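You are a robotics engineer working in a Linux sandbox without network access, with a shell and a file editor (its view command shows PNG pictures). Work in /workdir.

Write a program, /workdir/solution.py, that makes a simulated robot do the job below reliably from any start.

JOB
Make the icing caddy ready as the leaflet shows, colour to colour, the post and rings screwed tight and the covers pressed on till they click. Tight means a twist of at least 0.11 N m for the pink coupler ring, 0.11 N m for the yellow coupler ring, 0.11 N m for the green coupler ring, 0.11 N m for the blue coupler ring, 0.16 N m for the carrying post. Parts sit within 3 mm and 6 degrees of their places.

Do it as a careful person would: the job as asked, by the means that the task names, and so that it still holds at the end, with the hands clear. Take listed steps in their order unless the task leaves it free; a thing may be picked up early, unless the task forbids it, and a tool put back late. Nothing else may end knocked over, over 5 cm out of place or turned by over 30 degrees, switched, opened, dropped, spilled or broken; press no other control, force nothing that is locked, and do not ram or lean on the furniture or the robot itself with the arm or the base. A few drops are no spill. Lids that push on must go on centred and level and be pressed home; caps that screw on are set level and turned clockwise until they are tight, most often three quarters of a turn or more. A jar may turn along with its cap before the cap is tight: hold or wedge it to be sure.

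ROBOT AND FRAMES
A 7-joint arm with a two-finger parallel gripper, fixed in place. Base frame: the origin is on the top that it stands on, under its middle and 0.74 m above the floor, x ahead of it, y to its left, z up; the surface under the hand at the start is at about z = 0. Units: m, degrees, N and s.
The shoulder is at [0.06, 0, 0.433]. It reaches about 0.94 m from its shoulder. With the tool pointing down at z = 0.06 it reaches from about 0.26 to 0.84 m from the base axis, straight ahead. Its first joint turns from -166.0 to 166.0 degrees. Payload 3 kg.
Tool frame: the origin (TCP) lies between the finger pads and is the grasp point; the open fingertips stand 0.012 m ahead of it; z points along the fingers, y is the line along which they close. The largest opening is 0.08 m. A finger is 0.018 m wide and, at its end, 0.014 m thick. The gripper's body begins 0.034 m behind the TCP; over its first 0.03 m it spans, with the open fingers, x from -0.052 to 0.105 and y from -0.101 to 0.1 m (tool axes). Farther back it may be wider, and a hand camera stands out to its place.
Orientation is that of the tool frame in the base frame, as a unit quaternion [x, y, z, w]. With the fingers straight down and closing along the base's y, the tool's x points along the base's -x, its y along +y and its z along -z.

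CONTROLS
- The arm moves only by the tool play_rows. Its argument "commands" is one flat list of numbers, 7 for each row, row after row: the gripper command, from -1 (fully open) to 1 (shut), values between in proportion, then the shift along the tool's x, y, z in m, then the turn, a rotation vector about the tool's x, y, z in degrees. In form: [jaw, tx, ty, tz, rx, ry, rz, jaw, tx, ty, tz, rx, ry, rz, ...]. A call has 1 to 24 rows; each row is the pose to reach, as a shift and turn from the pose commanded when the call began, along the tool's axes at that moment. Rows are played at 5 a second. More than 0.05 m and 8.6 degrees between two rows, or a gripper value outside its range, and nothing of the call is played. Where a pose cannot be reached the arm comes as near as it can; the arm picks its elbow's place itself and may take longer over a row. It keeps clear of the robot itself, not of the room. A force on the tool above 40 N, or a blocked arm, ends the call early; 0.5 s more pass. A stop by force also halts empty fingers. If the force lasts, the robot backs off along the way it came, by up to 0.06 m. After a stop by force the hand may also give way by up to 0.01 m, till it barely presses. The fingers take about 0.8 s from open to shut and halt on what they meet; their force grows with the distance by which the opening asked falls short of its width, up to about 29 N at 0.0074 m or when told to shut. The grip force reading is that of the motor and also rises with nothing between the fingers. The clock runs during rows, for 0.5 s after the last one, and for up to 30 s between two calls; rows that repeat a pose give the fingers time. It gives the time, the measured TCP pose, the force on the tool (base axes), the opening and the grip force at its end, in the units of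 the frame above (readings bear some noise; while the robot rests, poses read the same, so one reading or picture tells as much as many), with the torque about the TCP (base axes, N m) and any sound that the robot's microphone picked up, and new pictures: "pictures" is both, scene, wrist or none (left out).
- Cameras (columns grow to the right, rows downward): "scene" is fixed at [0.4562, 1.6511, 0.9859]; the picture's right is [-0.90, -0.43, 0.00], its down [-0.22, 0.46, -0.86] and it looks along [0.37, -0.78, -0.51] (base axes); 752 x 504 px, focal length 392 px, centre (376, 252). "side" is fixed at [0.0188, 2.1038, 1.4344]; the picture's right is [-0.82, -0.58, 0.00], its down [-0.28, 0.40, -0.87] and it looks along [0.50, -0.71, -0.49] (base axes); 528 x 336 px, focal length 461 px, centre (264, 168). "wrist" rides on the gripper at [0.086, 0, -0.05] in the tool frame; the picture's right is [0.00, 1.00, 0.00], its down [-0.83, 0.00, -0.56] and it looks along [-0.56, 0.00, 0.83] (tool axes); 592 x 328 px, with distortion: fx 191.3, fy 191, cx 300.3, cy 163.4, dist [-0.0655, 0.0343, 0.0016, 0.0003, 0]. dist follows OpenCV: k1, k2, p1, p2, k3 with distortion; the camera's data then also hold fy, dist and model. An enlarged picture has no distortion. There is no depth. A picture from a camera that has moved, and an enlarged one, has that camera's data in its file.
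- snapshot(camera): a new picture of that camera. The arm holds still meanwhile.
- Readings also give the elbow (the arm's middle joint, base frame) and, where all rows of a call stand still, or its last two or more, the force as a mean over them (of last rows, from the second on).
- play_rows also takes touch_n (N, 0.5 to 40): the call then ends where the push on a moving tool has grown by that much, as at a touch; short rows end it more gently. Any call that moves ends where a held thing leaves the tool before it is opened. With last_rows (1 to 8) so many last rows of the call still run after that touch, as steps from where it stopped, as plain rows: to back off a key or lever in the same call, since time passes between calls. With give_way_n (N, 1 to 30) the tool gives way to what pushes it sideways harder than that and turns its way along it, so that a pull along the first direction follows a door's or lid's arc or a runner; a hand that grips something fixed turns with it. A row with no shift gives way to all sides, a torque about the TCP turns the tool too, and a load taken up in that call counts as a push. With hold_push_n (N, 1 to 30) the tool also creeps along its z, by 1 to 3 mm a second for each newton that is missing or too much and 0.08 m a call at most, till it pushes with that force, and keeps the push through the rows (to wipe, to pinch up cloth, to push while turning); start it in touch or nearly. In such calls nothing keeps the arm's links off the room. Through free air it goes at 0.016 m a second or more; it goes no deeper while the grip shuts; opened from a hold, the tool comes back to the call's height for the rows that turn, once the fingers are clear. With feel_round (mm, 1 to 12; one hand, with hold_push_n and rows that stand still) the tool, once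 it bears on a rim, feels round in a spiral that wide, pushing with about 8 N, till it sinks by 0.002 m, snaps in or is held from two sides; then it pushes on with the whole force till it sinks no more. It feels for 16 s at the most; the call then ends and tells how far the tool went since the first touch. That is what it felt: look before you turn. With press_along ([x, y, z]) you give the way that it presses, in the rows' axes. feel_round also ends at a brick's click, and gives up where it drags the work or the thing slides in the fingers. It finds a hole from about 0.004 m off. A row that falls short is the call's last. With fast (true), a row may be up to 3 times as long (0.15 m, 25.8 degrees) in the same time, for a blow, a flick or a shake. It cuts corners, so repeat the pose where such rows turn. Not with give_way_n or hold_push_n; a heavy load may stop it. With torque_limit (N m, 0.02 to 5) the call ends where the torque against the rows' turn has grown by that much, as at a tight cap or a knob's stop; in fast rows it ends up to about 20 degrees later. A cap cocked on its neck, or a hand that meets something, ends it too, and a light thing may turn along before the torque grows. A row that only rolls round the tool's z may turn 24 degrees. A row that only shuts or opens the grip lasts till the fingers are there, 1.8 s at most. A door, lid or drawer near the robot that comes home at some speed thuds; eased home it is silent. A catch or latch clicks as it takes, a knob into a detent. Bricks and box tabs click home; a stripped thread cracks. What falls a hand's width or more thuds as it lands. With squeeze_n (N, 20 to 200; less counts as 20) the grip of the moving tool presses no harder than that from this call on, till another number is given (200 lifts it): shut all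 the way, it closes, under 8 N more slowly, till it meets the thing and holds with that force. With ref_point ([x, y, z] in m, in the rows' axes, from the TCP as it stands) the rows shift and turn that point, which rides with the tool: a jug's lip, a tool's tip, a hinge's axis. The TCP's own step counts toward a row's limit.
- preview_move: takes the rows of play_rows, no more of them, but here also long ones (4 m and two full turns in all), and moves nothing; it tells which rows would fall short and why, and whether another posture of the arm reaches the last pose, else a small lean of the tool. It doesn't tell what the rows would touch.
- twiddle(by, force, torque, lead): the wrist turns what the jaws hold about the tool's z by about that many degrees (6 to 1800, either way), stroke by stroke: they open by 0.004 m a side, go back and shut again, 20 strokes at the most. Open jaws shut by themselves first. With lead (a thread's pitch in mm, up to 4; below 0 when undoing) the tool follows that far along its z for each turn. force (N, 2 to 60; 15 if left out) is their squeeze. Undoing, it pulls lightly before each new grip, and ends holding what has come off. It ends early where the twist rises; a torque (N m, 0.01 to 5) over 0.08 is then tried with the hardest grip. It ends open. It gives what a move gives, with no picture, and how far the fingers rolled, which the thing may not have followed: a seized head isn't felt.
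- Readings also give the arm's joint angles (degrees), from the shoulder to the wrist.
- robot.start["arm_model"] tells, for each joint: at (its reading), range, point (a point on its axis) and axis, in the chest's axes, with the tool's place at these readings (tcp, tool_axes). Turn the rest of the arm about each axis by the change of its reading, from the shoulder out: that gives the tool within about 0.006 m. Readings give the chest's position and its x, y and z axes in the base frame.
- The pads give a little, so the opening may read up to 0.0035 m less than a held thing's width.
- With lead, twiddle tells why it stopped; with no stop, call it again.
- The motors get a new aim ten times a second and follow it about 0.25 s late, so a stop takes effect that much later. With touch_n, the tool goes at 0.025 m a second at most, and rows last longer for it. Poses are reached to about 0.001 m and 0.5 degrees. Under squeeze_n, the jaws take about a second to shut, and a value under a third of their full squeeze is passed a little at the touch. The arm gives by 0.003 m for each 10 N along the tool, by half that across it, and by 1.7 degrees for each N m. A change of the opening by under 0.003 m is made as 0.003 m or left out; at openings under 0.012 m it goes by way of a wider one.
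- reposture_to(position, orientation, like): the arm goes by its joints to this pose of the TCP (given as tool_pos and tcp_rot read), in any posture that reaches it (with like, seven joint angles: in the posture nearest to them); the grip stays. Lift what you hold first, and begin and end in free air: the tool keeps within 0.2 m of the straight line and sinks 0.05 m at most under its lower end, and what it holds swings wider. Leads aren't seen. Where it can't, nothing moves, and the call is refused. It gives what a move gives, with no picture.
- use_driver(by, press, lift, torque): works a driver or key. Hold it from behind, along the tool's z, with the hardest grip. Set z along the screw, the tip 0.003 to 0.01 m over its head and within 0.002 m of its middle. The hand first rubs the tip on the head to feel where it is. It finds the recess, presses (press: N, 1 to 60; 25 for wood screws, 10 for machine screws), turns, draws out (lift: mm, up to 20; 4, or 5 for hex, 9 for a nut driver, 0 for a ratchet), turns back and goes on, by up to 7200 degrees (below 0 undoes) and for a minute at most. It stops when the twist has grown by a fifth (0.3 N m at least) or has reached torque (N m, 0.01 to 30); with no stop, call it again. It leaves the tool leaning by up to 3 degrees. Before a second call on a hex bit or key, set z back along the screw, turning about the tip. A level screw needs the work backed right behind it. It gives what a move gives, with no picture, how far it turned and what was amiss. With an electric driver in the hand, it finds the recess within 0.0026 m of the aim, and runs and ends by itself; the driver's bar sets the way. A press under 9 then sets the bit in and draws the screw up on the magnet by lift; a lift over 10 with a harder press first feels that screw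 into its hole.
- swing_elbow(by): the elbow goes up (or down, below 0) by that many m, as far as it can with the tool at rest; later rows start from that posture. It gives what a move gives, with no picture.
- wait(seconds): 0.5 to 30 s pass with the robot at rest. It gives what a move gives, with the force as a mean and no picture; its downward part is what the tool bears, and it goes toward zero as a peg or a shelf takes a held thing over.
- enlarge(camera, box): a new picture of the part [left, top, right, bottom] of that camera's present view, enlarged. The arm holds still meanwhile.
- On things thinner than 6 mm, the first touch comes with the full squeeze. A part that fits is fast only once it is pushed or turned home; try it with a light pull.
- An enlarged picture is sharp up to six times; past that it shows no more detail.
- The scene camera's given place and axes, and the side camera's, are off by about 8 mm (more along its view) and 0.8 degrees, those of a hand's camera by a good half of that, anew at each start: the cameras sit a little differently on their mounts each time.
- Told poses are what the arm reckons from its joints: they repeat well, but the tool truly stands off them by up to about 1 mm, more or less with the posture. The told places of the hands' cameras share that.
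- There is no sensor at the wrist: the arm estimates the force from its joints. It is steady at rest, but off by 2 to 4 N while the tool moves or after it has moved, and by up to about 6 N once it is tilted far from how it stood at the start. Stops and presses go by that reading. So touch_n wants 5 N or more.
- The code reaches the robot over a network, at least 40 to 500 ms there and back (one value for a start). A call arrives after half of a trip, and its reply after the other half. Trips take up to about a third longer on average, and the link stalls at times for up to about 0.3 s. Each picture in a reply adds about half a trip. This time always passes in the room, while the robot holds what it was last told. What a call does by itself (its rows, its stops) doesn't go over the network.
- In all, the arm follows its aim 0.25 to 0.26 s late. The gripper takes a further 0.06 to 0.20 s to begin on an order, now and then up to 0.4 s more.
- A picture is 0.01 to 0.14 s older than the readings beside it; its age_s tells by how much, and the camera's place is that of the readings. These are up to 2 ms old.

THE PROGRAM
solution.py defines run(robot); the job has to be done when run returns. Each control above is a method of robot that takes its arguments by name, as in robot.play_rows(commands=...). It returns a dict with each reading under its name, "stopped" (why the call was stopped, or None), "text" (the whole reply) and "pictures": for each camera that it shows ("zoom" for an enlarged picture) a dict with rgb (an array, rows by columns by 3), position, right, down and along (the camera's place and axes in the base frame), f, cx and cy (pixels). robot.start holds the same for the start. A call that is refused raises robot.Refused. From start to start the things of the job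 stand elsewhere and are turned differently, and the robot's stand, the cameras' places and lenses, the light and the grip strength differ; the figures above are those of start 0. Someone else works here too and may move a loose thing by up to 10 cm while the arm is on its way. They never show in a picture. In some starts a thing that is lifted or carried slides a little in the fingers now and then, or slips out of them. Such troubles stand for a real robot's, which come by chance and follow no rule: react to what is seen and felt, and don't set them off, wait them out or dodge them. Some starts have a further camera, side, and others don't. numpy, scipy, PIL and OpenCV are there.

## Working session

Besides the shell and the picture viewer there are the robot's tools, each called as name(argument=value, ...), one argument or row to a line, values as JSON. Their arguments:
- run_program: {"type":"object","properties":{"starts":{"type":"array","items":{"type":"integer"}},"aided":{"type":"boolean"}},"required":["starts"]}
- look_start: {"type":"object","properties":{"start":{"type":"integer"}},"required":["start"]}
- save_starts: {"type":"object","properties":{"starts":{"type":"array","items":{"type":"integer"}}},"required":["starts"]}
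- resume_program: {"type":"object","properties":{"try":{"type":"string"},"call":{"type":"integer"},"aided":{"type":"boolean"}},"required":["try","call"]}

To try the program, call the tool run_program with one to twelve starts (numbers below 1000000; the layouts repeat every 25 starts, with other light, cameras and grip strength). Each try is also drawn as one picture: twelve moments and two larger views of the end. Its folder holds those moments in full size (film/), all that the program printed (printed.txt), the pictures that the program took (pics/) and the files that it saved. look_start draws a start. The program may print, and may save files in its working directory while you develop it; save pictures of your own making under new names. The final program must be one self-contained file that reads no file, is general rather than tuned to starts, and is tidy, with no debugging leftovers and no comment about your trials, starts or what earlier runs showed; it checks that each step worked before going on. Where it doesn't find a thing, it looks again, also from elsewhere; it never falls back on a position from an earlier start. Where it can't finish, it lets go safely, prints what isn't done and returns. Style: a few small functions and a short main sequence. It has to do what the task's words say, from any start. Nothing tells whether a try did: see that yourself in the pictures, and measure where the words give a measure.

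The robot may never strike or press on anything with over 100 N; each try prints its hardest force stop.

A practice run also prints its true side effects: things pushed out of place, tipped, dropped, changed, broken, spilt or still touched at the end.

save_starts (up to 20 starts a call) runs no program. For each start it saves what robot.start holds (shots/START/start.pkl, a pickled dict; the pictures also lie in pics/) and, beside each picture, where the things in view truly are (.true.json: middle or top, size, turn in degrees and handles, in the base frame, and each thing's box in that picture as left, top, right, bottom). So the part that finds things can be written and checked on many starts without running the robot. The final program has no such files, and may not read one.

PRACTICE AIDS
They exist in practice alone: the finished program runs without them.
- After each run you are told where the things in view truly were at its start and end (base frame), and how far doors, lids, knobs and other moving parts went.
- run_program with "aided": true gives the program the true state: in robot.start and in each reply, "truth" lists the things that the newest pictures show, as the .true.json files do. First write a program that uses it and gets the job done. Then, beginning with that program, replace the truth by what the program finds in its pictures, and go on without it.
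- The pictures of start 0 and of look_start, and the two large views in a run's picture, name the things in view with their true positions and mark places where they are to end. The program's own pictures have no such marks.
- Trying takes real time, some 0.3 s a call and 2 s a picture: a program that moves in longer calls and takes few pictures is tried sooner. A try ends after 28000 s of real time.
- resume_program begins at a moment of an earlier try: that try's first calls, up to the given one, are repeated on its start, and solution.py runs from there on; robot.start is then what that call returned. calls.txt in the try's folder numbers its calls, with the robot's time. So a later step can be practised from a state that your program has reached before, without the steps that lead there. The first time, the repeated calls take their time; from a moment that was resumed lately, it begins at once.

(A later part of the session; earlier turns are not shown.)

```bash
cd /workdir && wc -l src/*.py && ls runs | tail -12
```

```text
  120 src/a_geom.py
  162 src/b_arm.py
  175 src/c_shapes.py
  264 src/d_view.py
  151 src/e_world.py
  111 src/f_plan.py
  181 src/g_find.py
  177 src/h_cell.py
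  157 src/i_move.py
  133 src/j_hand.py
  191 src/k_seat.py
  103 src/l_main.py
 1925 total
025_start11
025_start12
025_start2
025_start6
026_start10
026_start11
026_start2
026_start8
027_start13
027_start14
027_start15
027_start2
```

```bash
cd /workdir && cat sl.sh f.sh res.sh build.sh final.sh; cat pic.py | head -30
```

```text
#!/bin/bash
# short log: sl.sh RUN  (only what is unusual)
d=$(ls -d runs/$1* | head -1); echo "== $d"
python3 - $d/log.txt <<'PY'
import sys,re
L=open(sys.argv[1]).read().split('\n'); last=''
for l in L:
    t=l.split()
    if len(t)<2: continue
    k=t[1]; s=None
    num=lambda x:[float(v) for v in re.findall(r'-?\d+\.?\d*(?:e-?\+?\d+)?',x)]
    if k.startswith('#'):
        last=k
        l=re.sub(r'stops so far: \d+(, the hardest at \d+ N)?|mean force: \[[^]]*\]|; the commanded pose.*| T \[[^]]*\]','',l)
        if re.search('leant|blocked|passed its limit|REFUSED|left the tool|thud|crack|felt|short',l): s=l
    elif k=='TROUBLE': s=l[:110]
    elif k in('found','refit','grip','seated','support','caddy'):
        q,e=num(l[7:])[:2]
        if q<0.5: s=l
        if k=='grip' and max(map(abs,num(l[7:])[2:8]))>5: s=l
    elif k=='PLAN':
        if 'None' in l or num(l[7:])[0]>5: s=l
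    elif k=='felt': s=l
    elif k=='twist' and not 0.2<num(l[7:])[0]<0.5: s=l
    elif k=='touch' and abs(num(l[7:])[2])>2.5: s=l
    if s: print(last if not k.startswith('#') else '',re.sub(r' +',' ',s)[:200])
print('real time',L[-2].split()[0])
PY
#!/bin/bash
# f.sh RUN from to width : log between two calls
sed -n "/ #$2 /,/ #$3 /p" runs/$1/log.txt | sed -E 's/ T \[[^]]*\]//; s/ +/ /g; s/mean force: \[[^]]*\]//; s/stops so far: [0-9]+//; s/; the commanded pose.*//' | cut -c1-${4:-170}
#!/bin/bash
# res.sh statefile [exp.py] : build with embedded state
cat src/[a-z]_*.py dev.py > solution.py
python3 -c "
import base64,zlib,sys
print('STATE = pickle.loads(zlib.decompress(base64.b64decode(%r)))'%base64.b64encode(zlib.compress(open('$1','rb').read())))" >> solution.py
[ -n "$2" ] && cat $2 >> solution.py
true
#!/bin/bash
cat "$@" > /workdir/solution.py
#!/bin/bash
# final build: strips "#D" lines, replaces "#F" lines
cat src/[a-z]_*.py | grep -v '#D$' | sed -E 's/^( *).*#F (.*)$/\1\2/' > ${1:-solution.py}
# pic.py RUN cols width CALL... : montage of the pictures taken at these (my) call numbers
import sys,glob,re
from mont import mont
import cv2
def pics_of(run):
    d=glob.glob(f'runs/{run}')[0]; P=sorted(glob.glob(d+'/pics/*_zoom.png'),key=lambda p:int(re.search(r'(\d+)_zoom',p)[1]))
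    N=[int(l.split()[1][1:]) for l in open(d+'/log.txt') if l.split()[2:3]==['pic']]
    return dict(zip(N,P[-len(N):]))
if __name__=='__main__':
    P=pics_of(sys.argv[1]); import subprocess
    subprocess.run(['python3','mont.py',sys.argv[2],sys.argv[3],'tmp/a.png']+[P[int(n)] for n in sys.argv[4:]])
```

```bash
cd /workdir && wc -c src/*.py dev.py && cat src/g_find.py src/h_cell.py
```

```text
  3747 src/a_geom.py
  8137 src/b_arm.py
  9260 src/c_shapes.py
 14179 src/d_view.py
  7870 src/e_world.py
  6235 src/f_plan.py
 10319 src/g_find.py
 10801 src/h_cell.py
  9041 src/i_move.py
  6792 src/j_hand.py
  9353 src/k_seat.py
  3948 src/l_main.py
  3794 dev.py
103476 total


# ---------------------------------------------------------------- finding things

# How each kind of part may rest: the lean of its axis, and the step in which its heading is tried.
ATTITUDES = {
    "post": [(0, 360), (88.3, 6)],
    "bottle": [(0, 15), (90, 12)],
    "tip": [(0, 360), (107, 15)],
    "ring": [(0, 360), (180, 360), (90, 18), (38, 30), (142, 30)],
    "cover": [(0, 360), (180, 360), (90, 18)],
}
LEVELS = (0, BOARD_TOP, CADDY_TOP)
LEAFLET = Shape(outline(LEAFLET_CORNERS, 10 * MM))


def grounded(shape, frame, level):
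    """The frame moved up or down till the shape touches a level."""
    return shifted(frame, Z * (level - carry(frame, shape.skin)[:, 2].min()))


def settled(floor, shape, frame):
    """The frame moved up or down till the shape touches the floor, whose steps may be a little off."""
    skin = carry(frame, shape.skin[::3])
    below = floor.top(skin + around(np.arange(0, 360, 90), 2.5 * MM)[:, None]).min(0)
    return shifted(frame, Z * (below - skin[:, 2]).max())


@functools.cache
def resting_poses(kind, tilt, step):
    """The ways in which a part may rest at a tilt on the level 0, with its middle over the origin."""
    shape, headings = SHAPES[kind], np.arange(0, 90 if kind == "bottle" and not tilt else 360, step)
    return turn(Z, headings) @ grounded(shape, turn(Y, tilt) @ pose(-shape.middle), 0)


def can_rest(floor, shape, frame):
    """Whether a part that touches a level is borne there and is not sunk in a higher one."""
    skin = carry(frame, shape.skin[::7])
    level, below = skin[:, 2].min(), floor.top(skin)
    sunk = (below - skin[:, 2] > 5 * MM).mean() > 0.08
    propped = floor.top(skin, 4).max() > level + 3 * MM or not 20 < min(lean(frame), 180 - lean(frame)) < 60
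    return (np.abs(below - level) < MM).any() and propped and not sunk


def read_labels(view, caddy, hue):
    """For each colour, where along the caddy the pocket with its label is."""
    labels = [view.project(carry(caddy, (label + label.mean(0)) / 2))[None] for label in LABELS]
    shares = {colour: [view.sample(label, view.coloured(colour, hue)).mean() for label in labels] for colour in COLOURS}
    order = max(itertools.permutations(COLOURS), key=lambda row: sum(shares[one][k] for k, one in enumerate(row)))
    return dict(zip(order, POCKETS))


def spot_leaflet(views, board):
    """The pose of the leaflet's lower edge: it is white just inside its outline and not outside."""
    options = grid(spaced(-0.16, 0.16, 0.01), spaced(0.1, 0.26, 0.01), spaced(-12, 12, 2))
    frames = board @ pose(options * [1, 1, 0]) @ turn(Z, options[:, 2])
    rim, likeness = LEAFLET.edges[::2, :3], 0
    outward = 0.01 * unit(rim - LEAFLET_CORNERS.mean(0))
    for view in views:
        white = cv2.GaussianBlur((view.hsv[..., 1] < 0.33) * view.hsv[..., 2], (0, 0), 1.5)
        inner, outer = [view.project(carry(frames, rim + side * outward)) for side in (-1, 1)]
        likeness += ((view.sample(inner, white) - view.sample(outer, white)) * view.shows(outer)).sum(1)
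    return fit(views, LEAFLET, frames[likeness.argmax()], spreads=(6 * MM, 4 * MM, 2 * MM, MM))


class Finder:
    """Looks for loose parts in some pictures, leaving out what is covered by things known already."""

    def __init__(self, views, world, hidden):
        self.views, self.world, self.hidden = views, world, hidden
        self.maps, self.paints = {}, {}

    def leave_out(self, part):
        for view, hidden in zip(self.views, self.hidden):
            hidden |= view.covered_by([part])

    def paint(self, index, colour, point):
        """Where a picture has a colour or, with no colour, how much it glints like steel near a point."""
        if (index, colour) not in self.paints:
            view = self.views[index]
            scale = view.pixels_per_metre(point) * MM
            paint = view.coloured(colour, self.world.hue) if colour else view.corners(3 * scale) * scale ** 0.5 / 0.75
            self.paints[index, colour] = (paint.clip(0, 1) * ~self.hidden[index]).astype(np.float32)
        return self.paints[index, colour]

    def best_view(self, point, size):
        """The index of the picture that best shows so large a thing on a point of the floor, or None."""
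        ring = point + around(np.arange(0, 360, 30), 0.02, 0.02)
        box = point + around(np.arange(0, 360, 30), (TILE + size) / 2, np.tile([0, size], 6))
        merits = [view.shows(view.project(ring), hidden).mean() + view.shows(view.project(box)).mean()
                  + 0.5 * unit(view.eye - point)[2] - 3 * (not view.shows(view.project(ring.mean(0))))
                  for view, hidden in zip(self.views, self.hidden)]
        return int(np.argmax(merits)) if max(merits) > 0.7 else None

    def guesses(self, kind, colour, centre):
        """The likeliest resting poses with their middles in one tile: likeness, pose and the eye."""
        shape, index = SHAPES[kind], self.best_view(centre, SHAPES[kind].length)
        if index is None:
            return []
        view = self.views[index]
        offsets = grid(*[spaced(-TILE / 2, TILE / 2, 2.5 * MM)] * 2, [0]) @ self.world.board[:3, :3].T
        paint, found = self.paint(index, colour, centre), []
        shares = view.sample(view.project(centre + offsets + Z * shape.radius)[None], paint)
        if (shares > (0.12 if kind == "post" else 0.3)).mean() < 0.04:
            return []
        if index not in self.maps:
            self.maps[index] = view.edge_maps(1.5 * MM * view.pixels_per_metre(centre) + 0.5)
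        for attitude in ATTITUDES[kind]:
            frames = shifted(resting_poses(kind, *attitude), centre)
            likeness = np.array([self.likeness(index, shape, frame, offsets, paint) for frame in frames])
            found += [(likeness[row].max(), shifted(frames[row], offsets[likeness[row].argmax()]), view.eye)
                      for row in np.argsort(-likeness.max(1))[:3]]
        return found

    def likeness(self, index, shape, frame, offsets, paint):
        """How well one picture's edges, and its mask of a colour, agree with a pose at each of some offsets."""
        view = self.views[index]
        points, tangents = shape.seen_edges(carry(inverse(frame), view.eye))
        points, tangents = [some[::1 + len(some) // 70] for some in (points, tangents)]
        middle, pixels = carry(frame, shape.middle), view.project(carry(frame, points))
        bins = np.round(heading(view.project(carry(frame, points + MM * tangents)) - pixels) / 15 + 6) % 12
        shifts = view.project(middle + offsets)[:, None] - view.project(middle)
        column, row = np.moveaxis(np.clip(pixels + shifts, 0, view.size - 1).round().astype(int), -1, 0)
        edges = (self.maps[index][bins.astype(int), row, column] * ~self.hidden[index][row, column]).mean(1)
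        shares = view.sample(view.project(shape.painted(frame)) + shifts, paint).mean(1)
        return edges if shape is SHAPES["post"] else edges * shares ** 0.5

    def judge(self, kind, colour, guess, spreads=FINE[:5]):
        """Fits a guess in the pictures that show it, aslant if it lies across a step; a wrong colour counts against it."""
        shape, middle = SHAPES[kind], carry(guess, SHAPES[kind].middle)
        indices = [index for index, view in enumerate(self.views) if view.shows(view.project(middle), border=12)]
        if not indices:
            return Fit(guess, np.zeros(0))
        views, hidden = zip(*[(self.views[index], self.hidden[index]) for index in indices])
        found = fit(views, shape, guess, RESTING, spreads, hidden)
        if np.ptp(self.world.floor.top(carry(found.frame, shape.skin[::7]))) > 2 * MM:
            propped = fit(views, shape, found.frame, PROPPED, (4 * MM,) + spreads[:4], hidden)
            propped = fit(views, shape, settled(self.world.floor, shape, propped.frame), RESTING, spreads[1:], hidden)
            found = max(found, Fit(propped.frame, 0.9 * propped.matches), key=lambda one: one.evidence)
        shares = [view.sample(view.project(shape.painted(found.frame))[None], self.paint(index, colour, middle)).mean()
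                  for index, view in zip(indices, views) if kind != "post"]
        return Fit(found.frame, found.matches * min(1, max(shares, default=1) / 0.45))

    def near(self, part, guesses):
        """The best fit of a part at or near some guesses: it may have rolled a little."""
        fits = []
        for offsets in ([np.zeros(3)], around(np.arange(0, 360, 60), 5 * MM), around(np.arange(0, 360, 40), 11 * MM)):
            fits += [self.judge(part.kind, part.colour, shifted(guess, offset), spreads=FINE)
                     for guess in guesses for offset in offsets]
            found = max(fits, key=lambda one: one.evidence)
            if found.quality > 0.62:
                break
        return found

    def on_levels(self, kind, frame, eye):
        """The poses along the eye's line of sight in which a guess rests on a level that is there."""
        shape = SHAPES[kind]
        middle = carry(frame, shape.middle)
        for level in LEVELS:
            rise = grounded(shape, frame, level)[2, 3] - frame[2, 3]
            shift = (eye - middle) * rise / (eye - middle)[2]
            if can_rest(self.world.floor, shape, shifted(frame, shift)):
                yield shifted(frame, shift)

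    def search(self, kind, colour, centres, count=1):
        """The best fits of a kind of part in some tiles, each in a place of its own."""
        guesses = [guess for centre in centres for guess in self.guesses(kind, colour, centre)]
        guesses.sort(key=lambda guess: -guess[0])
        tried, fits = np.zeros((0, 3)), []
        for likeness, frame, eye in guesses:
            key = [*carry(frame, SHAPES[kind].middle)[:2], lean(frame)]
            if (norm(tried - key) < 0.02).sum() < 3 and len(fits) < 6 * count + 12:
                tried = np.vstack([tried, key])
                fits += [self.judge(kind, colour, guess) for guess in self.on_levels(kind, frame, eye)]
        chosen = []
        for one in sorted(fits, key=lambda one: -one.evidence):
            apart = [norm(carry(one.frame, SHAPES[kind].middle) - carry(other.frame, SHAPES[kind].middle)) > 0.02
                     for other in chosen]
            if all(apart):
                chosen.append(one)
        return chosen[:count]


# ---------------------------------------------------------------- going about and looking

WANTED = ([("bottle", colour) for colour in COLOURS] + [("post", None)]
          + [(kind, colour) for kind in ("ring", "cover") for colour in COLOURS] + [("tip", None)] * 4)
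TOOL_CLOUD = np.vstack(box_points(HAND, 20 * MM) + finger_clouds(0.08, 0.02) + finger_clouds(0, 0.02))
ALL_ROUND = np.arange(0, 360, 15)


def even_rows(poses):
    """Poses along a dense way, about as far apart as rows may be."""
    steps = np.maximum(norm(np.diff(poses[:, :3, 3], axis=0)) / 0.03, norm(turn_between(poses[:-1], poses[1:])) / 5.5)
    kept = np.flatnonzero(np.diff(np.floor(np.append(0, np.cumsum(steps)))))
    stops = poses[np.unique([0, *kept + 1, len(poses) - 1])]
    return [row for first, last in zip(stops, stops[1:]) for row in line_of_poses(first, last, 0.043)]


class Cell:
    """The robot at its table: it finds its bearings, travels without touching and looks at things."""

    def __init__(self, robot):
        self.robot, self.arm = robot, Arm(robot)
        self.mount = Mount(robot.start["pictures"]["wrist"], self.arm.tool)
        self.world = self.held = self.grip = self.plan = None
        self.goal = self.arm.tool

    def heights_needed(self, way, poses):
        """How high the tool has to be at each pose of a way to pass over everything."""
        if self.world is None:
            return np.full(len(poses), 0.4)
        relief, cloud, spare = self.world.relief([self.held]), TOOL_CLOUD, 0.025
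        if self.held:
            cloud = np.vstack([cloud, carry(self.grip, self.held.shape.skin[::20])])
            spare += self.held.shape.length * self.plan.grip.rough
        points = carry(poses, cloud)
        lacks = np.maximum(relief.top(points, 15) + spare, 0 if self.held else 0.13) - points[..., 2]
        return poses[:, 2, 3] + np.maximum(lacks.max(1), 0.04 - self.arm.kinematics.headroom(way, relief))

    def keep_posture(self, goal, joints):
        """Brings an arm that has strayed back to a planned pose and posture, high enough for its sag meanwhile."""
        arm, kinematics = self.arm, self.arm.kinematics
        leeway = 6 + 200 * max(0, kinematics.headroom(joints[None], self.world.relief())[0]) if self.world else 90
        if arm.off(goal) > 0.03 or abs(arm.joints - joints)[2] > leeway:
            way = np.linspace(arm.joints, kinematics.solve(goal[None], joints)[0][0], 15)
            poses = kinematics.chain(way)[0]
            sag = np.clip((self.heights_needed(way, poses) - poses[:, 2, 3]).max(), 0, 0.15)
            if sag > 4 * MM:
                arm.move(shifted(arm.tool, Z * sag))
            arm.swing(shifted(goal, Z * sag), joints)

    def travel(self, goal, joints):
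        """Rises, crosses over leg by leg as the joints would take it, and comes straight down to a pose."""
        arm, self.goal = self.arm, goal
        way = np.linspace(arm.joints, joints, 3 + int(np.abs(joints - arm.joints).max()))
        poses, shares = arm.kinematics.chain(way)[0], np.linspace(0, 1, len(way))[:, None]
        poses[:, :3, 3] += (1 - shares) * (arm.tool - poses[0])[:3, 3] + shares * (goal - poses[-1])[:3, 3]
        heights = np.maximum(poses[:, 2, 3], ndimage.maximum_filter1d(self.heights_needed(way, poses), 15))
        poses[:, 2, 3] = np.minimum(np.maximum.accumulate(heights), np.maximum.accumulate(heights[::-1])[::-1])
        stops = np.linspace(0, len(way) - 1, 2 + len(even_rows(poses)) // 22).astype(int)
        for first, last in zip(stops, stops[1:]):
            rise = [*line_of_poses(arm.tool, poses[first], 0.04), *[poses[first]] * 2] * bool(arm.off(poses[first]) > 3 * MM)
            arm.play([*rise, *even_rows(poses[first:last + 1]), poses[last], poses[last]])
            arm.check_free()
            self.keep_posture(poses[last], way[last])
        if arm.off(goal) > 3 * MM:
            arm.reach(goal)

    def picture(self, target, size):
        """An enlarged picture that takes in so large a thing at a point."""
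        local = carry(inverse(self.arm.tool), target)
        zoom = np.clip(1.7 * norm(local - self.mount.told[:3, 3]) / size, 1, 5)
        reply = self.robot.enlarge(camera="wrist", box=self.mount.box(local, zoom))
        return View(reply["pictures"]["zoom"], self.mount, self.arm.width)

    def look(self, target, directions, distance, size, rolls=ALL_ROUND, across=X):
        """A picture of a point from the first of some directions that suits the arm, or None."""
        options = grid(range(len(directions)), rolls, (12, 22, 32))
        back = unit(np.array(directions, float))[options[:, 0].astype(int)]
        right = unit(np.cross(across, back))
        eyes = pose(target + distance * back, np.stack([np.cross(right, -back), right, -back], -1))
        hands = eyes @ turn(Z, options[:, 1]) @ turn(Y, options[:, 2]) @ pose(-self.mount.told[:3, 3])
        relief = self.world.relief() if self.world else Relief(np.eye(4), np.zeros(MAP_SIZE[::-1], np.float32))
        costs, joints = hand_costs(self.arm.kinematics, relief, hands, 0.08)
        costs[relief.room(hands, TOOL_CLOUD, (15,), 0.02) == 0] = np.inf
        costs += options[:, 0] + np.abs(joints - self.arm.joints).sum(1) / 150 + np.abs(options[:, 2] - 22) / 30
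        for _ in range(3):
            if np.isfinite(costs[best := costs.argmin()]):
                with contextlib.suppress(OutOfReach):
                    self.travel(hands[best], joints[best])
                    return self.picture(target, size)
                costs[apart(hands, hands[best]) < 0.15] = np.inf
        return None

    def look_down(self, target, distance=0.42, size=0.28, **how):
        """A picture from above, or from nearer the robot where the arm cannot get there."""
        inward = -unit(target * [1, 1, 0])
        return self.look(target, [Z + slant * inward for slant in (0, 0.15, 0.3, 0.5, 0.8)], distance, size, **how)

    def find_bearings(self):
        """Finds the caddy and the leaflet, and corrects the camera's mount on the way."""
        ahead, views, self.mount.correction = heading(self.arm.tool[:3, 3]), [], np.eye(4)
        for bearing in ahead + np.array([0, -45, 45, -90, 90]):
            target = around(bearing, 0.55)
            wide = self.look_down(target, 0.6, 1.1, rolls=(-20, 0, 20), across=-unit(target))
            if wide and (found := spot_caddy(wide)).quality > 0.6:
                break
        else:
            raise Trouble("the caddy was not found")
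        caddy = found.frame
        for roll, x, y in ((270, 0, 0), (270, 0, -0.5), (270, 0, 0.35), (180, -0.4, -0.1), (90, 0, -0.4), (0, 0.4, -0.1)):
            views.append(self.look(caddy[:3, 3], [caddy[:3, :3] @ (x, y, 1)], 0.4, 0.28,
                                   rolls=roll + np.arange(-30, 31, 15), across=caddy[:3, 0]))
        views = [view for view in views if view]
        caddy = calibrate(views, caddy)
        board = shifted(caddy, -Z * caddy[2, 3])
        wood = views[0].project(carry(board, grid(spaced(-0.2, 0.2, 0.01), (-0.1, -0.08, 0.07), [BOARD_TOP])))
        hue = np.median(views[0].sample(wood[None], views[0].hsv)[..., 0])
        self.world = World(caddy, spot_leaflet([wide] + views, board).frame, hue, read_labels(views[0], caddy, hue))

    def check_caddy(self):
        """Looks whether the caddy has been pushed along the board, and takes note if so."""
        world = self.world
        if view := self.look_down(world.caddy[:3, 3], 0.4, 0.3, rolls=(90, 270), across=world.caddy[:3, 0]):
            hidden = view.covered_by(world.parts)
            found = refind_caddy(view, world.caddy, hidden)
            guess = (found if found.quality > 0.6 else spot_caddy(view)).frame
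            found = fit([view], CADDY, shifted(guess, Z * (world.caddy - guess)[2, 3]), hidden=[hidden])
            dbg("checked caddy", found.quality, found.evidence, (found.frame - world.caddy)[:3, 3] * 1e3, turn_between(world.caddy, found.frame))  #D
            if found.quality > 0.5 and apart(found.frame, world.caddy) > 1.2 * MM:
                world.move_caddy(found.frame)

    def missing(self):
        return list((collections.Counter(WANTED)
                     - collections.Counter((part.kind, part.colour) for part in self.world.parts)).elements())

    def take_stock(self, views, eager):
        """Brings the list of loose parts up to date from pictures taken from above; if eager, faint finds count too."""
        world = self.world
        fixtures = world.fixtures(whole_caddy=not (eager or world.blanks))
        finder = Finder(views, world, [view.cover(fixtures, 2 * MM) for view in views])
        for part in sorted(world.parts, key=lambda part: not part.place):
            if not part.place and any(view.shows(view.project(part.middle), border=40) for view in views):
                found = finder.near(part, [part.frame])
                if found.quality > 0.45:
                    part.frame = found.frame
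                elif found.evidence < -3:
                    world.parts.remove(part)
                    continue
            finder.leave_out(part)
        for (kind, colour), count in collections.Counter(self.missing()).items():
            for found in finder.search(kind, colour, world.tiles(), count + bool(world.blanks)):
                part = Part(kind, colour, found.frame)
                doubts = sum(other.kind == kind and norm(other.middle - part.middle) < 0.01 for other in world.blanks)
                dbg("found", part, found.quality, found.evidence, part.middle, lean(part.frame), doubts)  #D
                alone = all(norm(other.middle - part.middle) > 0.02 for other in world.parts)
                plain = found.quality > 0.38 + 0.07 * min(doubts, 3) and (eager or found.evidence > 15)
                if alone and plain and (kind, colour) in self.missing():
                    world.parts.append(part)
                    finder.leave_out(part)

    def scan(self, middle, offsets, eager=False):
        """Takes stock from above some points of the board."""
        axes = self.world.board[:3, :3]
        targets = [[*middle[:2], BOARD_TOP] + axes[:, :2] @ offset for offset in offsets]
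        views = [view for target in targets if (view := self.look_down(target, rolls=(0, 180), across=axes[:, 0]))]
        self.take_stock(views, eager)

    def find_missing(self):
        """While parts are missing, looks over the whole table in a zigzag, and then in the opposite one."""
        for side in (1, -1):
            if self.missing():
                zigzag = [(0.47 - 0.11 * index, 0.01 + side * 0.05 * (-1) ** index) for index in range(10)]
                self.scan(self.world.board[:3, 3], zigzag, eager=side < 0)

    def look_round(self, point):
        self.scan(point, [(0, 0.06), (0.03, -0.07), (-0.05, 0)])
```

```bash
cd /workdir && cat src/k_seat.py src/l_main.py
```

```text
# ---------------------------------------------------------------- putting parts in their places

SUPPORTS = {"tip": "bottle", "ring": "tip", "cover": "tip"}

# For what is screwed: how high above its foot and how wide it is gripped, its thread's pitch in mm,
# and the twist in N m that counts as tight.
Thread = collections.namedtuple("Thread", "height width pitch twist")
THREADS = {"post": Thread(116 * MM, 32 * MM, 1.25, 0.16), "ring": Thread(20.5 * MM, 35 * MM, 2.5, 0.11)}


def see_placed(world, view, part, guess, leeway):
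    """Fits as much of a part on the caddy as shows above its pocket or its ring."""
    ring = part.kind == "tip" and world.placed("ring", part.place)
    level = ring.frame[2, 3] + ring.shape.length if ring else CADDY_TOP
    shape = part.shape.above(level + 2 * MM - guess[2, 3])
    return fit([view], shape, guess, leeway, FINE, [in_front_of(world, view, part)])


def see_home(world, view, kind, place):
    """A part's home as a picture shows it, by the edges of what the part goes on."""
    if kind not in SUPPORTS:
        found = fit([view], CADDY, world.caddy, (2 * MM, 2 * MM, MM, 0.05, 0.05, 0.2), FINE, [view.covered_by(world.parts)])
        dbg("caddy", found.quality, found.evidence, (found.frame - world.caddy)[:3, 3] * 1e3)  #D
        if found.evidence < -8:
            raise Trouble("the caddy is not where it was")
        return found.frame @ inverse(world.caddy) @ world.home(kind, place)
    support = world.placed(SUPPORTS[kind], place)
    found = see_placed(world, view, support, support.frame, (1.5 * MM, 1.5 * MM, 0.2 * MM, 0.2, 0.2, 2))
    dbg("support", support, found.quality, found.evidence, (found.frame - support.frame)[:3, 3] * 1e3)  #D
    if found.evidence < -8:
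        support.done = False
        raise Trouble(f"the {support} is not in its place")
    if found.evidence > 3:
        world.align(place, found.frame)
    return world.home(kind, place)


def hand_for(cell, goal):
    """The tool's pose that brings the held part to a pose, turning it as little as may be."""
    now, square = cell.arm.tool @ cell.grip, goal @ spins("bottle")
    goal = square[norm(turn_between(now, square)).argmin()] if cell.held.kind == "bottle" else spun_like(goal, now)
    return goal @ inverse(cell.grip)


def lower_onto(cell, plan):
    """Lines the held part up over its place, lowers it till it rests there and lets go."""
    arm, part, seat = cell.arm, cell.held, SEATS[plan.part.kind]
    entry = Z * (seat.entry - seat.rest)
    cell.travel(shifted(plan.put.hand, entry + Z * 16 * MM), plan.put.joints)
    view = cell.picture((arm.tool @ cell.grip)[:3, 3], part.shape.length + 0.08)
    see_grip(cell, view)
    hand = hand_for(cell, shifted(see_home(cell.world, view, part.kind, plan.place), Z * seat.rest))
    check_room(cell, hand, plan.put)
    arm.reach(shifted(hand, entry + Z * 5 * MM))
    arm.sounds = ""
    arm.lower(hand, 5 * MM)
    dbg("touch", (arm.tool - hand)[:3, 3] * 1e3, arm.reply["ft_force"])  #D
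    if (arm.tool - hand)[2, 3] > 4 * MM:
        arm.move(shifted(hand, Z * ((arm.tool - hand)[2, 3] + 3 * MM)))
        arm.lower(hand, 5 * MM)
        dbg("felt again", (arm.tool - hand)[:3, 3] * 1e3)  #D
    if (arm.tool - hand)[2, 3] > 4 * MM:
        arm.play([arm.tool] * 3, hold_push_n=8, feel_round=3, press_along=(-arm.tool[2, :3]).tolist())
        dbg("felt", (arm.tool - hand)[:3, 3] * 1e3)  #D
    if (arm.tool - hand)[2, 3] > 4 * MM:
        arm.move(shifted(arm.tool, entry))
        raise Trouble(f"the {part} did not go into its place")
    part.place = plan.place
    let_go(cell)


def views_of(cell, part):
    """Pictures of a placed part: from where the hand is and then, once the caddy is checked, from other sides."""
    yield cell.picture(part.middle, part.shape.length + 0.05)
    cell.check_caddy()
    axes = cell.world.caddy[:3, :3]
    for side in (1, -1):
        directions = [axes @ (x, side * y, 1) for y in (0.6, 0.3) for x in (0, -0.3, 0.3)]
        if view := cell.look(part.middle, directions, 0.25, part.shape.length + 0.05, across=axes[:, 0]):
            yield view


def inspect(cell, part):
    """Makes sure that a part stands upright at its place, and tells how far above its home."""
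    world, rest = cell.world, SEATS[part.kind].rest
    for view in views_of(cell, part):
        home = spun_like(world.home(part.kind, part.place), part.frame)
        fits = [see_placed(world, view, part, shifted(home, Z * height), (3 * MM, 3 * MM, 3 * MM, 3, 3, 3))
                for height in {0, rest}]
        found = max(fits, key=lambda one: one.evidence)
        *aside, height = (found.frame - home)[:3, 3]
        dbg("seated", part, found.quality, found.evidence, (found.frame - home)[:3, 3] * 1e3, lean(found.frame))  #D
        if found.quality > 0.45 and norm(aside) < 3.5 * MM and -3 * MM < height < rest + 3 * MM and lean(found.frame) < 5:
            part.frame = spun_like(shifted(home, Z * np.clip(height, 0, rest)), found.frame)
            if part.kind != "post":
                world.align(part.place, found.frame)
            return height
    part.place, part.done, part.frame = None, False, found.frame
    if found.quality < 0.45:
        world.forget(part)
    raise Trouble(f"the {part} is not in its place")


def free_turn(cell, hand, opening):
    """The pose and joints from which the open hand can turn farthest clockwise, and by how much."""
    hands = hand @ turn(Z, np.arange(0, 360, 7.5))
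    costs, joints = hand_costs(cell.arm.kinematics, cell.world.relief(), hands, opening)
    goes_on = np.isfinite(costs + np.roll(costs, -1)) & (np.abs(joints - np.roll(joints, -1, 0))[:, 6] < 20)
    steps = np.cumprod([np.roll(goes_on, -count) for count in range(36)], 0).sum(0)
    if steps.max() < 4:
        raise Trouble("there is no room to turn")
    first = np.argmax(steps - np.abs(joints - cell.arm.joints).sum(1) / 1000 - np.minimum(costs, 9) / 20)
    return hands[first], joints[first], 7.5 * steps[first]


def turn_back(arm, start, opening):
    """Opens, turns back to the start of a stroke and grips again. Tells how long the stroke was."""
    angle = wrap(-turn_between(start, arm.tool)[2] - 135) + 135
    arm.set_width(opening)
    poses = [arm.tool, *start @ turn(Z, spaced(angle, 0, 22)), start, start, start]
    arm.play(poses, [arm.jaw] * (len(poses) - 2) + [1, 1])
    arm.jaw = 1.0
    arm.check_free()
    return angle


def twist_felt(arm, opening):
    """Turns on slowly and opens: tells how much twist the part bore."""
    borne = arm.play(arm.tool @ turn(Z, [5, 10, 15, 20, 25, 25]))["ft_torque"][2]
    arm.open(opening)
    dbg("twist", borne - arm.reply["ft_torque"][2])  #D
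    return borne - arm.reply["ft_torque"][2]


def screw(cell, part):
    """Turns a part clockwise, stroke by stroke, till it bears the twist that is asked for."""
    arm, thread, home = cell.arm, THREADS[part.kind], cell.world.home(part.kind, part.place)
    opening, to_go = thread.width + 9 * MM, 360 * (part.frame - home)[2, 3] / (thread.pitch * MM)
    start, joints, stroke = free_turn(cell, pose([*part.frame[:2, 3], home[2, 3] + thread.height]) @ hand_down(0), opening)
    arm.set_width(opening)
    cell.travel(start, joints)
    arm.shut()
    resists, proofs, limit = False, 0, 0.28
    while to_go > -360 * 5 / thread.pitch and abs(arm.width - thread.width) < 4.5 * MM:
        if resists:
            twist = twist_felt(arm, opening)
            resists = twist > 0.06
            limit = min(1, limit + 0.1 * (not resists))
            proofs = (proofs + (twist > thread.twist + 0.04)) * (resists or to_go < -90)
            if proofs >= (2 if to_go < 20 else 4):
                return arm.withdraw(opening)
            to_go -= turn_back(arm, start, opening)
        else:
            stopped = arm.play(arm.tool @ turn(Z, spaced(0, stroke, 15)[1:]), hold_push_n=4, torque_limit=limit)["stopped"]
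            to_go -= max(turn_back(arm, start, opening), 10)
            resists = bool(stopped) or to_go < -45
            dbg("screw", part, stroke, to_go)  #D
    raise Trouble(f"the {part} did not get tight")


def press(cell, part):
    """Presses a cover down with the shut fingertips till it clicks."""
    arm = cell.arm
    hands = pose(carry(part.frame, Z * part.shape.length) + Z * 18 * MM) @ hand_down(ALL_ROUND)
    costs, joints = hand_costs(arm.kinematics, cell.world.relief(), hands, 0)
    best = np.argmin(costs + np.abs(joints - arm.joints).sum(1) / 150)
    arm.set_width(0)
    cell.travel(hands[best], joints[best])
    for depth in np.arange(10, 26, 2.5) * MM:
        if home := "snap" in arm.sounds or arm.reply["ft_force"][2] > 32:
            break
        arm.move(shifted(hands[best], -Z * depth), 2 * MM)
    dbg("pressed", part, depth, arm.sounds, arm.reply["ft_force"])  #D
    arm.reach(shifted(hands[best], Z * 0.02))
    arm.open(0.05)
    if not home:
        raise Trouble(f"the {part} did not click")


def make_fast(cell, part):
    """Checks that a part sits in its place, and screws or presses it home if it is of that kind."""
    inspect(cell, part)
    if SEATS[part.kind].rest:
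        (press if part.kind == "cover" else screw)(cell, part)
        if inspect(cell, part) > 2.5 * MM:
            raise Trouble(f"the {part} stands too high")
    part.done = True
    if part.kind == "post":
        cell.check_caddy()


# ---------------------------------------------------------------- the job

MOST_STEPS, MOST_TROUBLES = 200, 35


def carry_out(cell, plan):
    dbg("PLAN", plan.part, plan.place, plan.cost, plan.grip.tilt, plan.grip.width, plan.pick.opening, plan.part.middle, lean(plan.part.frame))  #D
    if plan.part.doubtful and 60 < lean(plan.part.frame) < 120:
        return look_into(cell, plan.part)
    pick(cell, plan)
    (lower_onto if plan.place else shift_aside if plan.grip.rough else set_down)(cell, plan)


def next_plan(cell, kind, places):
    """A move toward filling one of some places with a kind of part."""
    world = cell.world
    if kind == "post" and (plan := choose_move(cell, [(part, None) for part in hemmed_in_later(cell)])):
        return plan
    if all(part.kind != kind for part in world.loose()):
        cell.find_missing()
    parts = sorted((part for part in world.loose() if part.kind == kind),
                   key=lambda part: (part.moves // 4, lean(part.frame) < 45, norm(part.middle - world.caddy[:3, 3])))
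    if plan := choose_move(cell, [(part, part.colour or places[0]) for part in parts]):
        return plan
    for part in parts:
        world.forget(part)
    raise DeadEnd(f"no {kind} was found that the hand can take")


def take_step(cell):
    """Does the next thing that is due in the leaflet's order. Tells whether there is more to do."""
    world = cell.world
    for kind, places in PLACES.items():
        parts = {place: world.placed(kind, place) for place in places}
        if unfinished := [part for part in parts.values() if part and not part.done]:
            make_fast(cell, unfinished[0])
            return True
        if empty := [place for place in places if not parts[place]]:
            carry_out(cell, next_plan(cell, kind, empty))
            return True
    look_over(cell)
    return False


def look_over(cell):
    """Takes the hand well clear of the caddy and checks that all still stands."""
    world = cell.world
    cell.look(world.caddy[:3, 3] + Z * 0.08, [world.caddy[:3, :3] @ (0, y, 1) for y in (0.4, 0.2, 0)], 0.36, 0.3,
              rolls=(90, 270), across=world.caddy[:3, 0])
    for part in [part for part in world.parts if part.kind in ("post", "cover")]:
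        inspect(cell, part)


def recover(cell, trouble):
    """Gets the hand empty after a trouble and looks at how things now lie."""
    cell.arm.kinematics.shunned.append(cell.goal)
    empty_hand(cell)
    scene = cell.arm.tool[:3, 3]
    cell.check_caddy()
    if not isinstance(trouble, DeadEnd):
        cell.look_round(scene)
    cell.find_missing()


def assemble(cell):
    """Takes step after step, recovering from troubles, till all is done or nothing more can be."""
    troubles, upset = 0, None
    for _ in range(MOST_STEPS):
        try:
            save_state(cell, "step", upset=bool(upset))  #D
            if cell.world is None:
                cell.find_bearings()
                cell.find_missing()
            elif upset:
                recover(cell, upset)
            elif not take_step(cell):
                return
            upset = None
        except (Trouble, cell.robot.Refused) as trouble:
            dbg("TROUBLE", trouble)  #D
            print("Trouble:", trouble)
            troubles, upset = troubles + (10 if isinstance(trouble, DeadEnd) else 1), trouble
            if troubles > MOST_TROUBLES:
                return


def left_undone(world):
    return [f"{kind} ({place})" for kind, places in PLACES.items() for place in places
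            if not (world and (part := world.placed(kind, place)) and part.done)]


def run(robot):
    robot = Logged(robot)  #D
    cell = resumed(robot)  #F cell = Cell(robot)
    assemble(cell)
    if undone := left_undone(cell.world):
        with contextlib.suppress(Trouble, robot.Refused):
            empty_hand(cell)
        print("Not done:", ", ".join(undone))
    else:
        print("The caddy is ready.")
```

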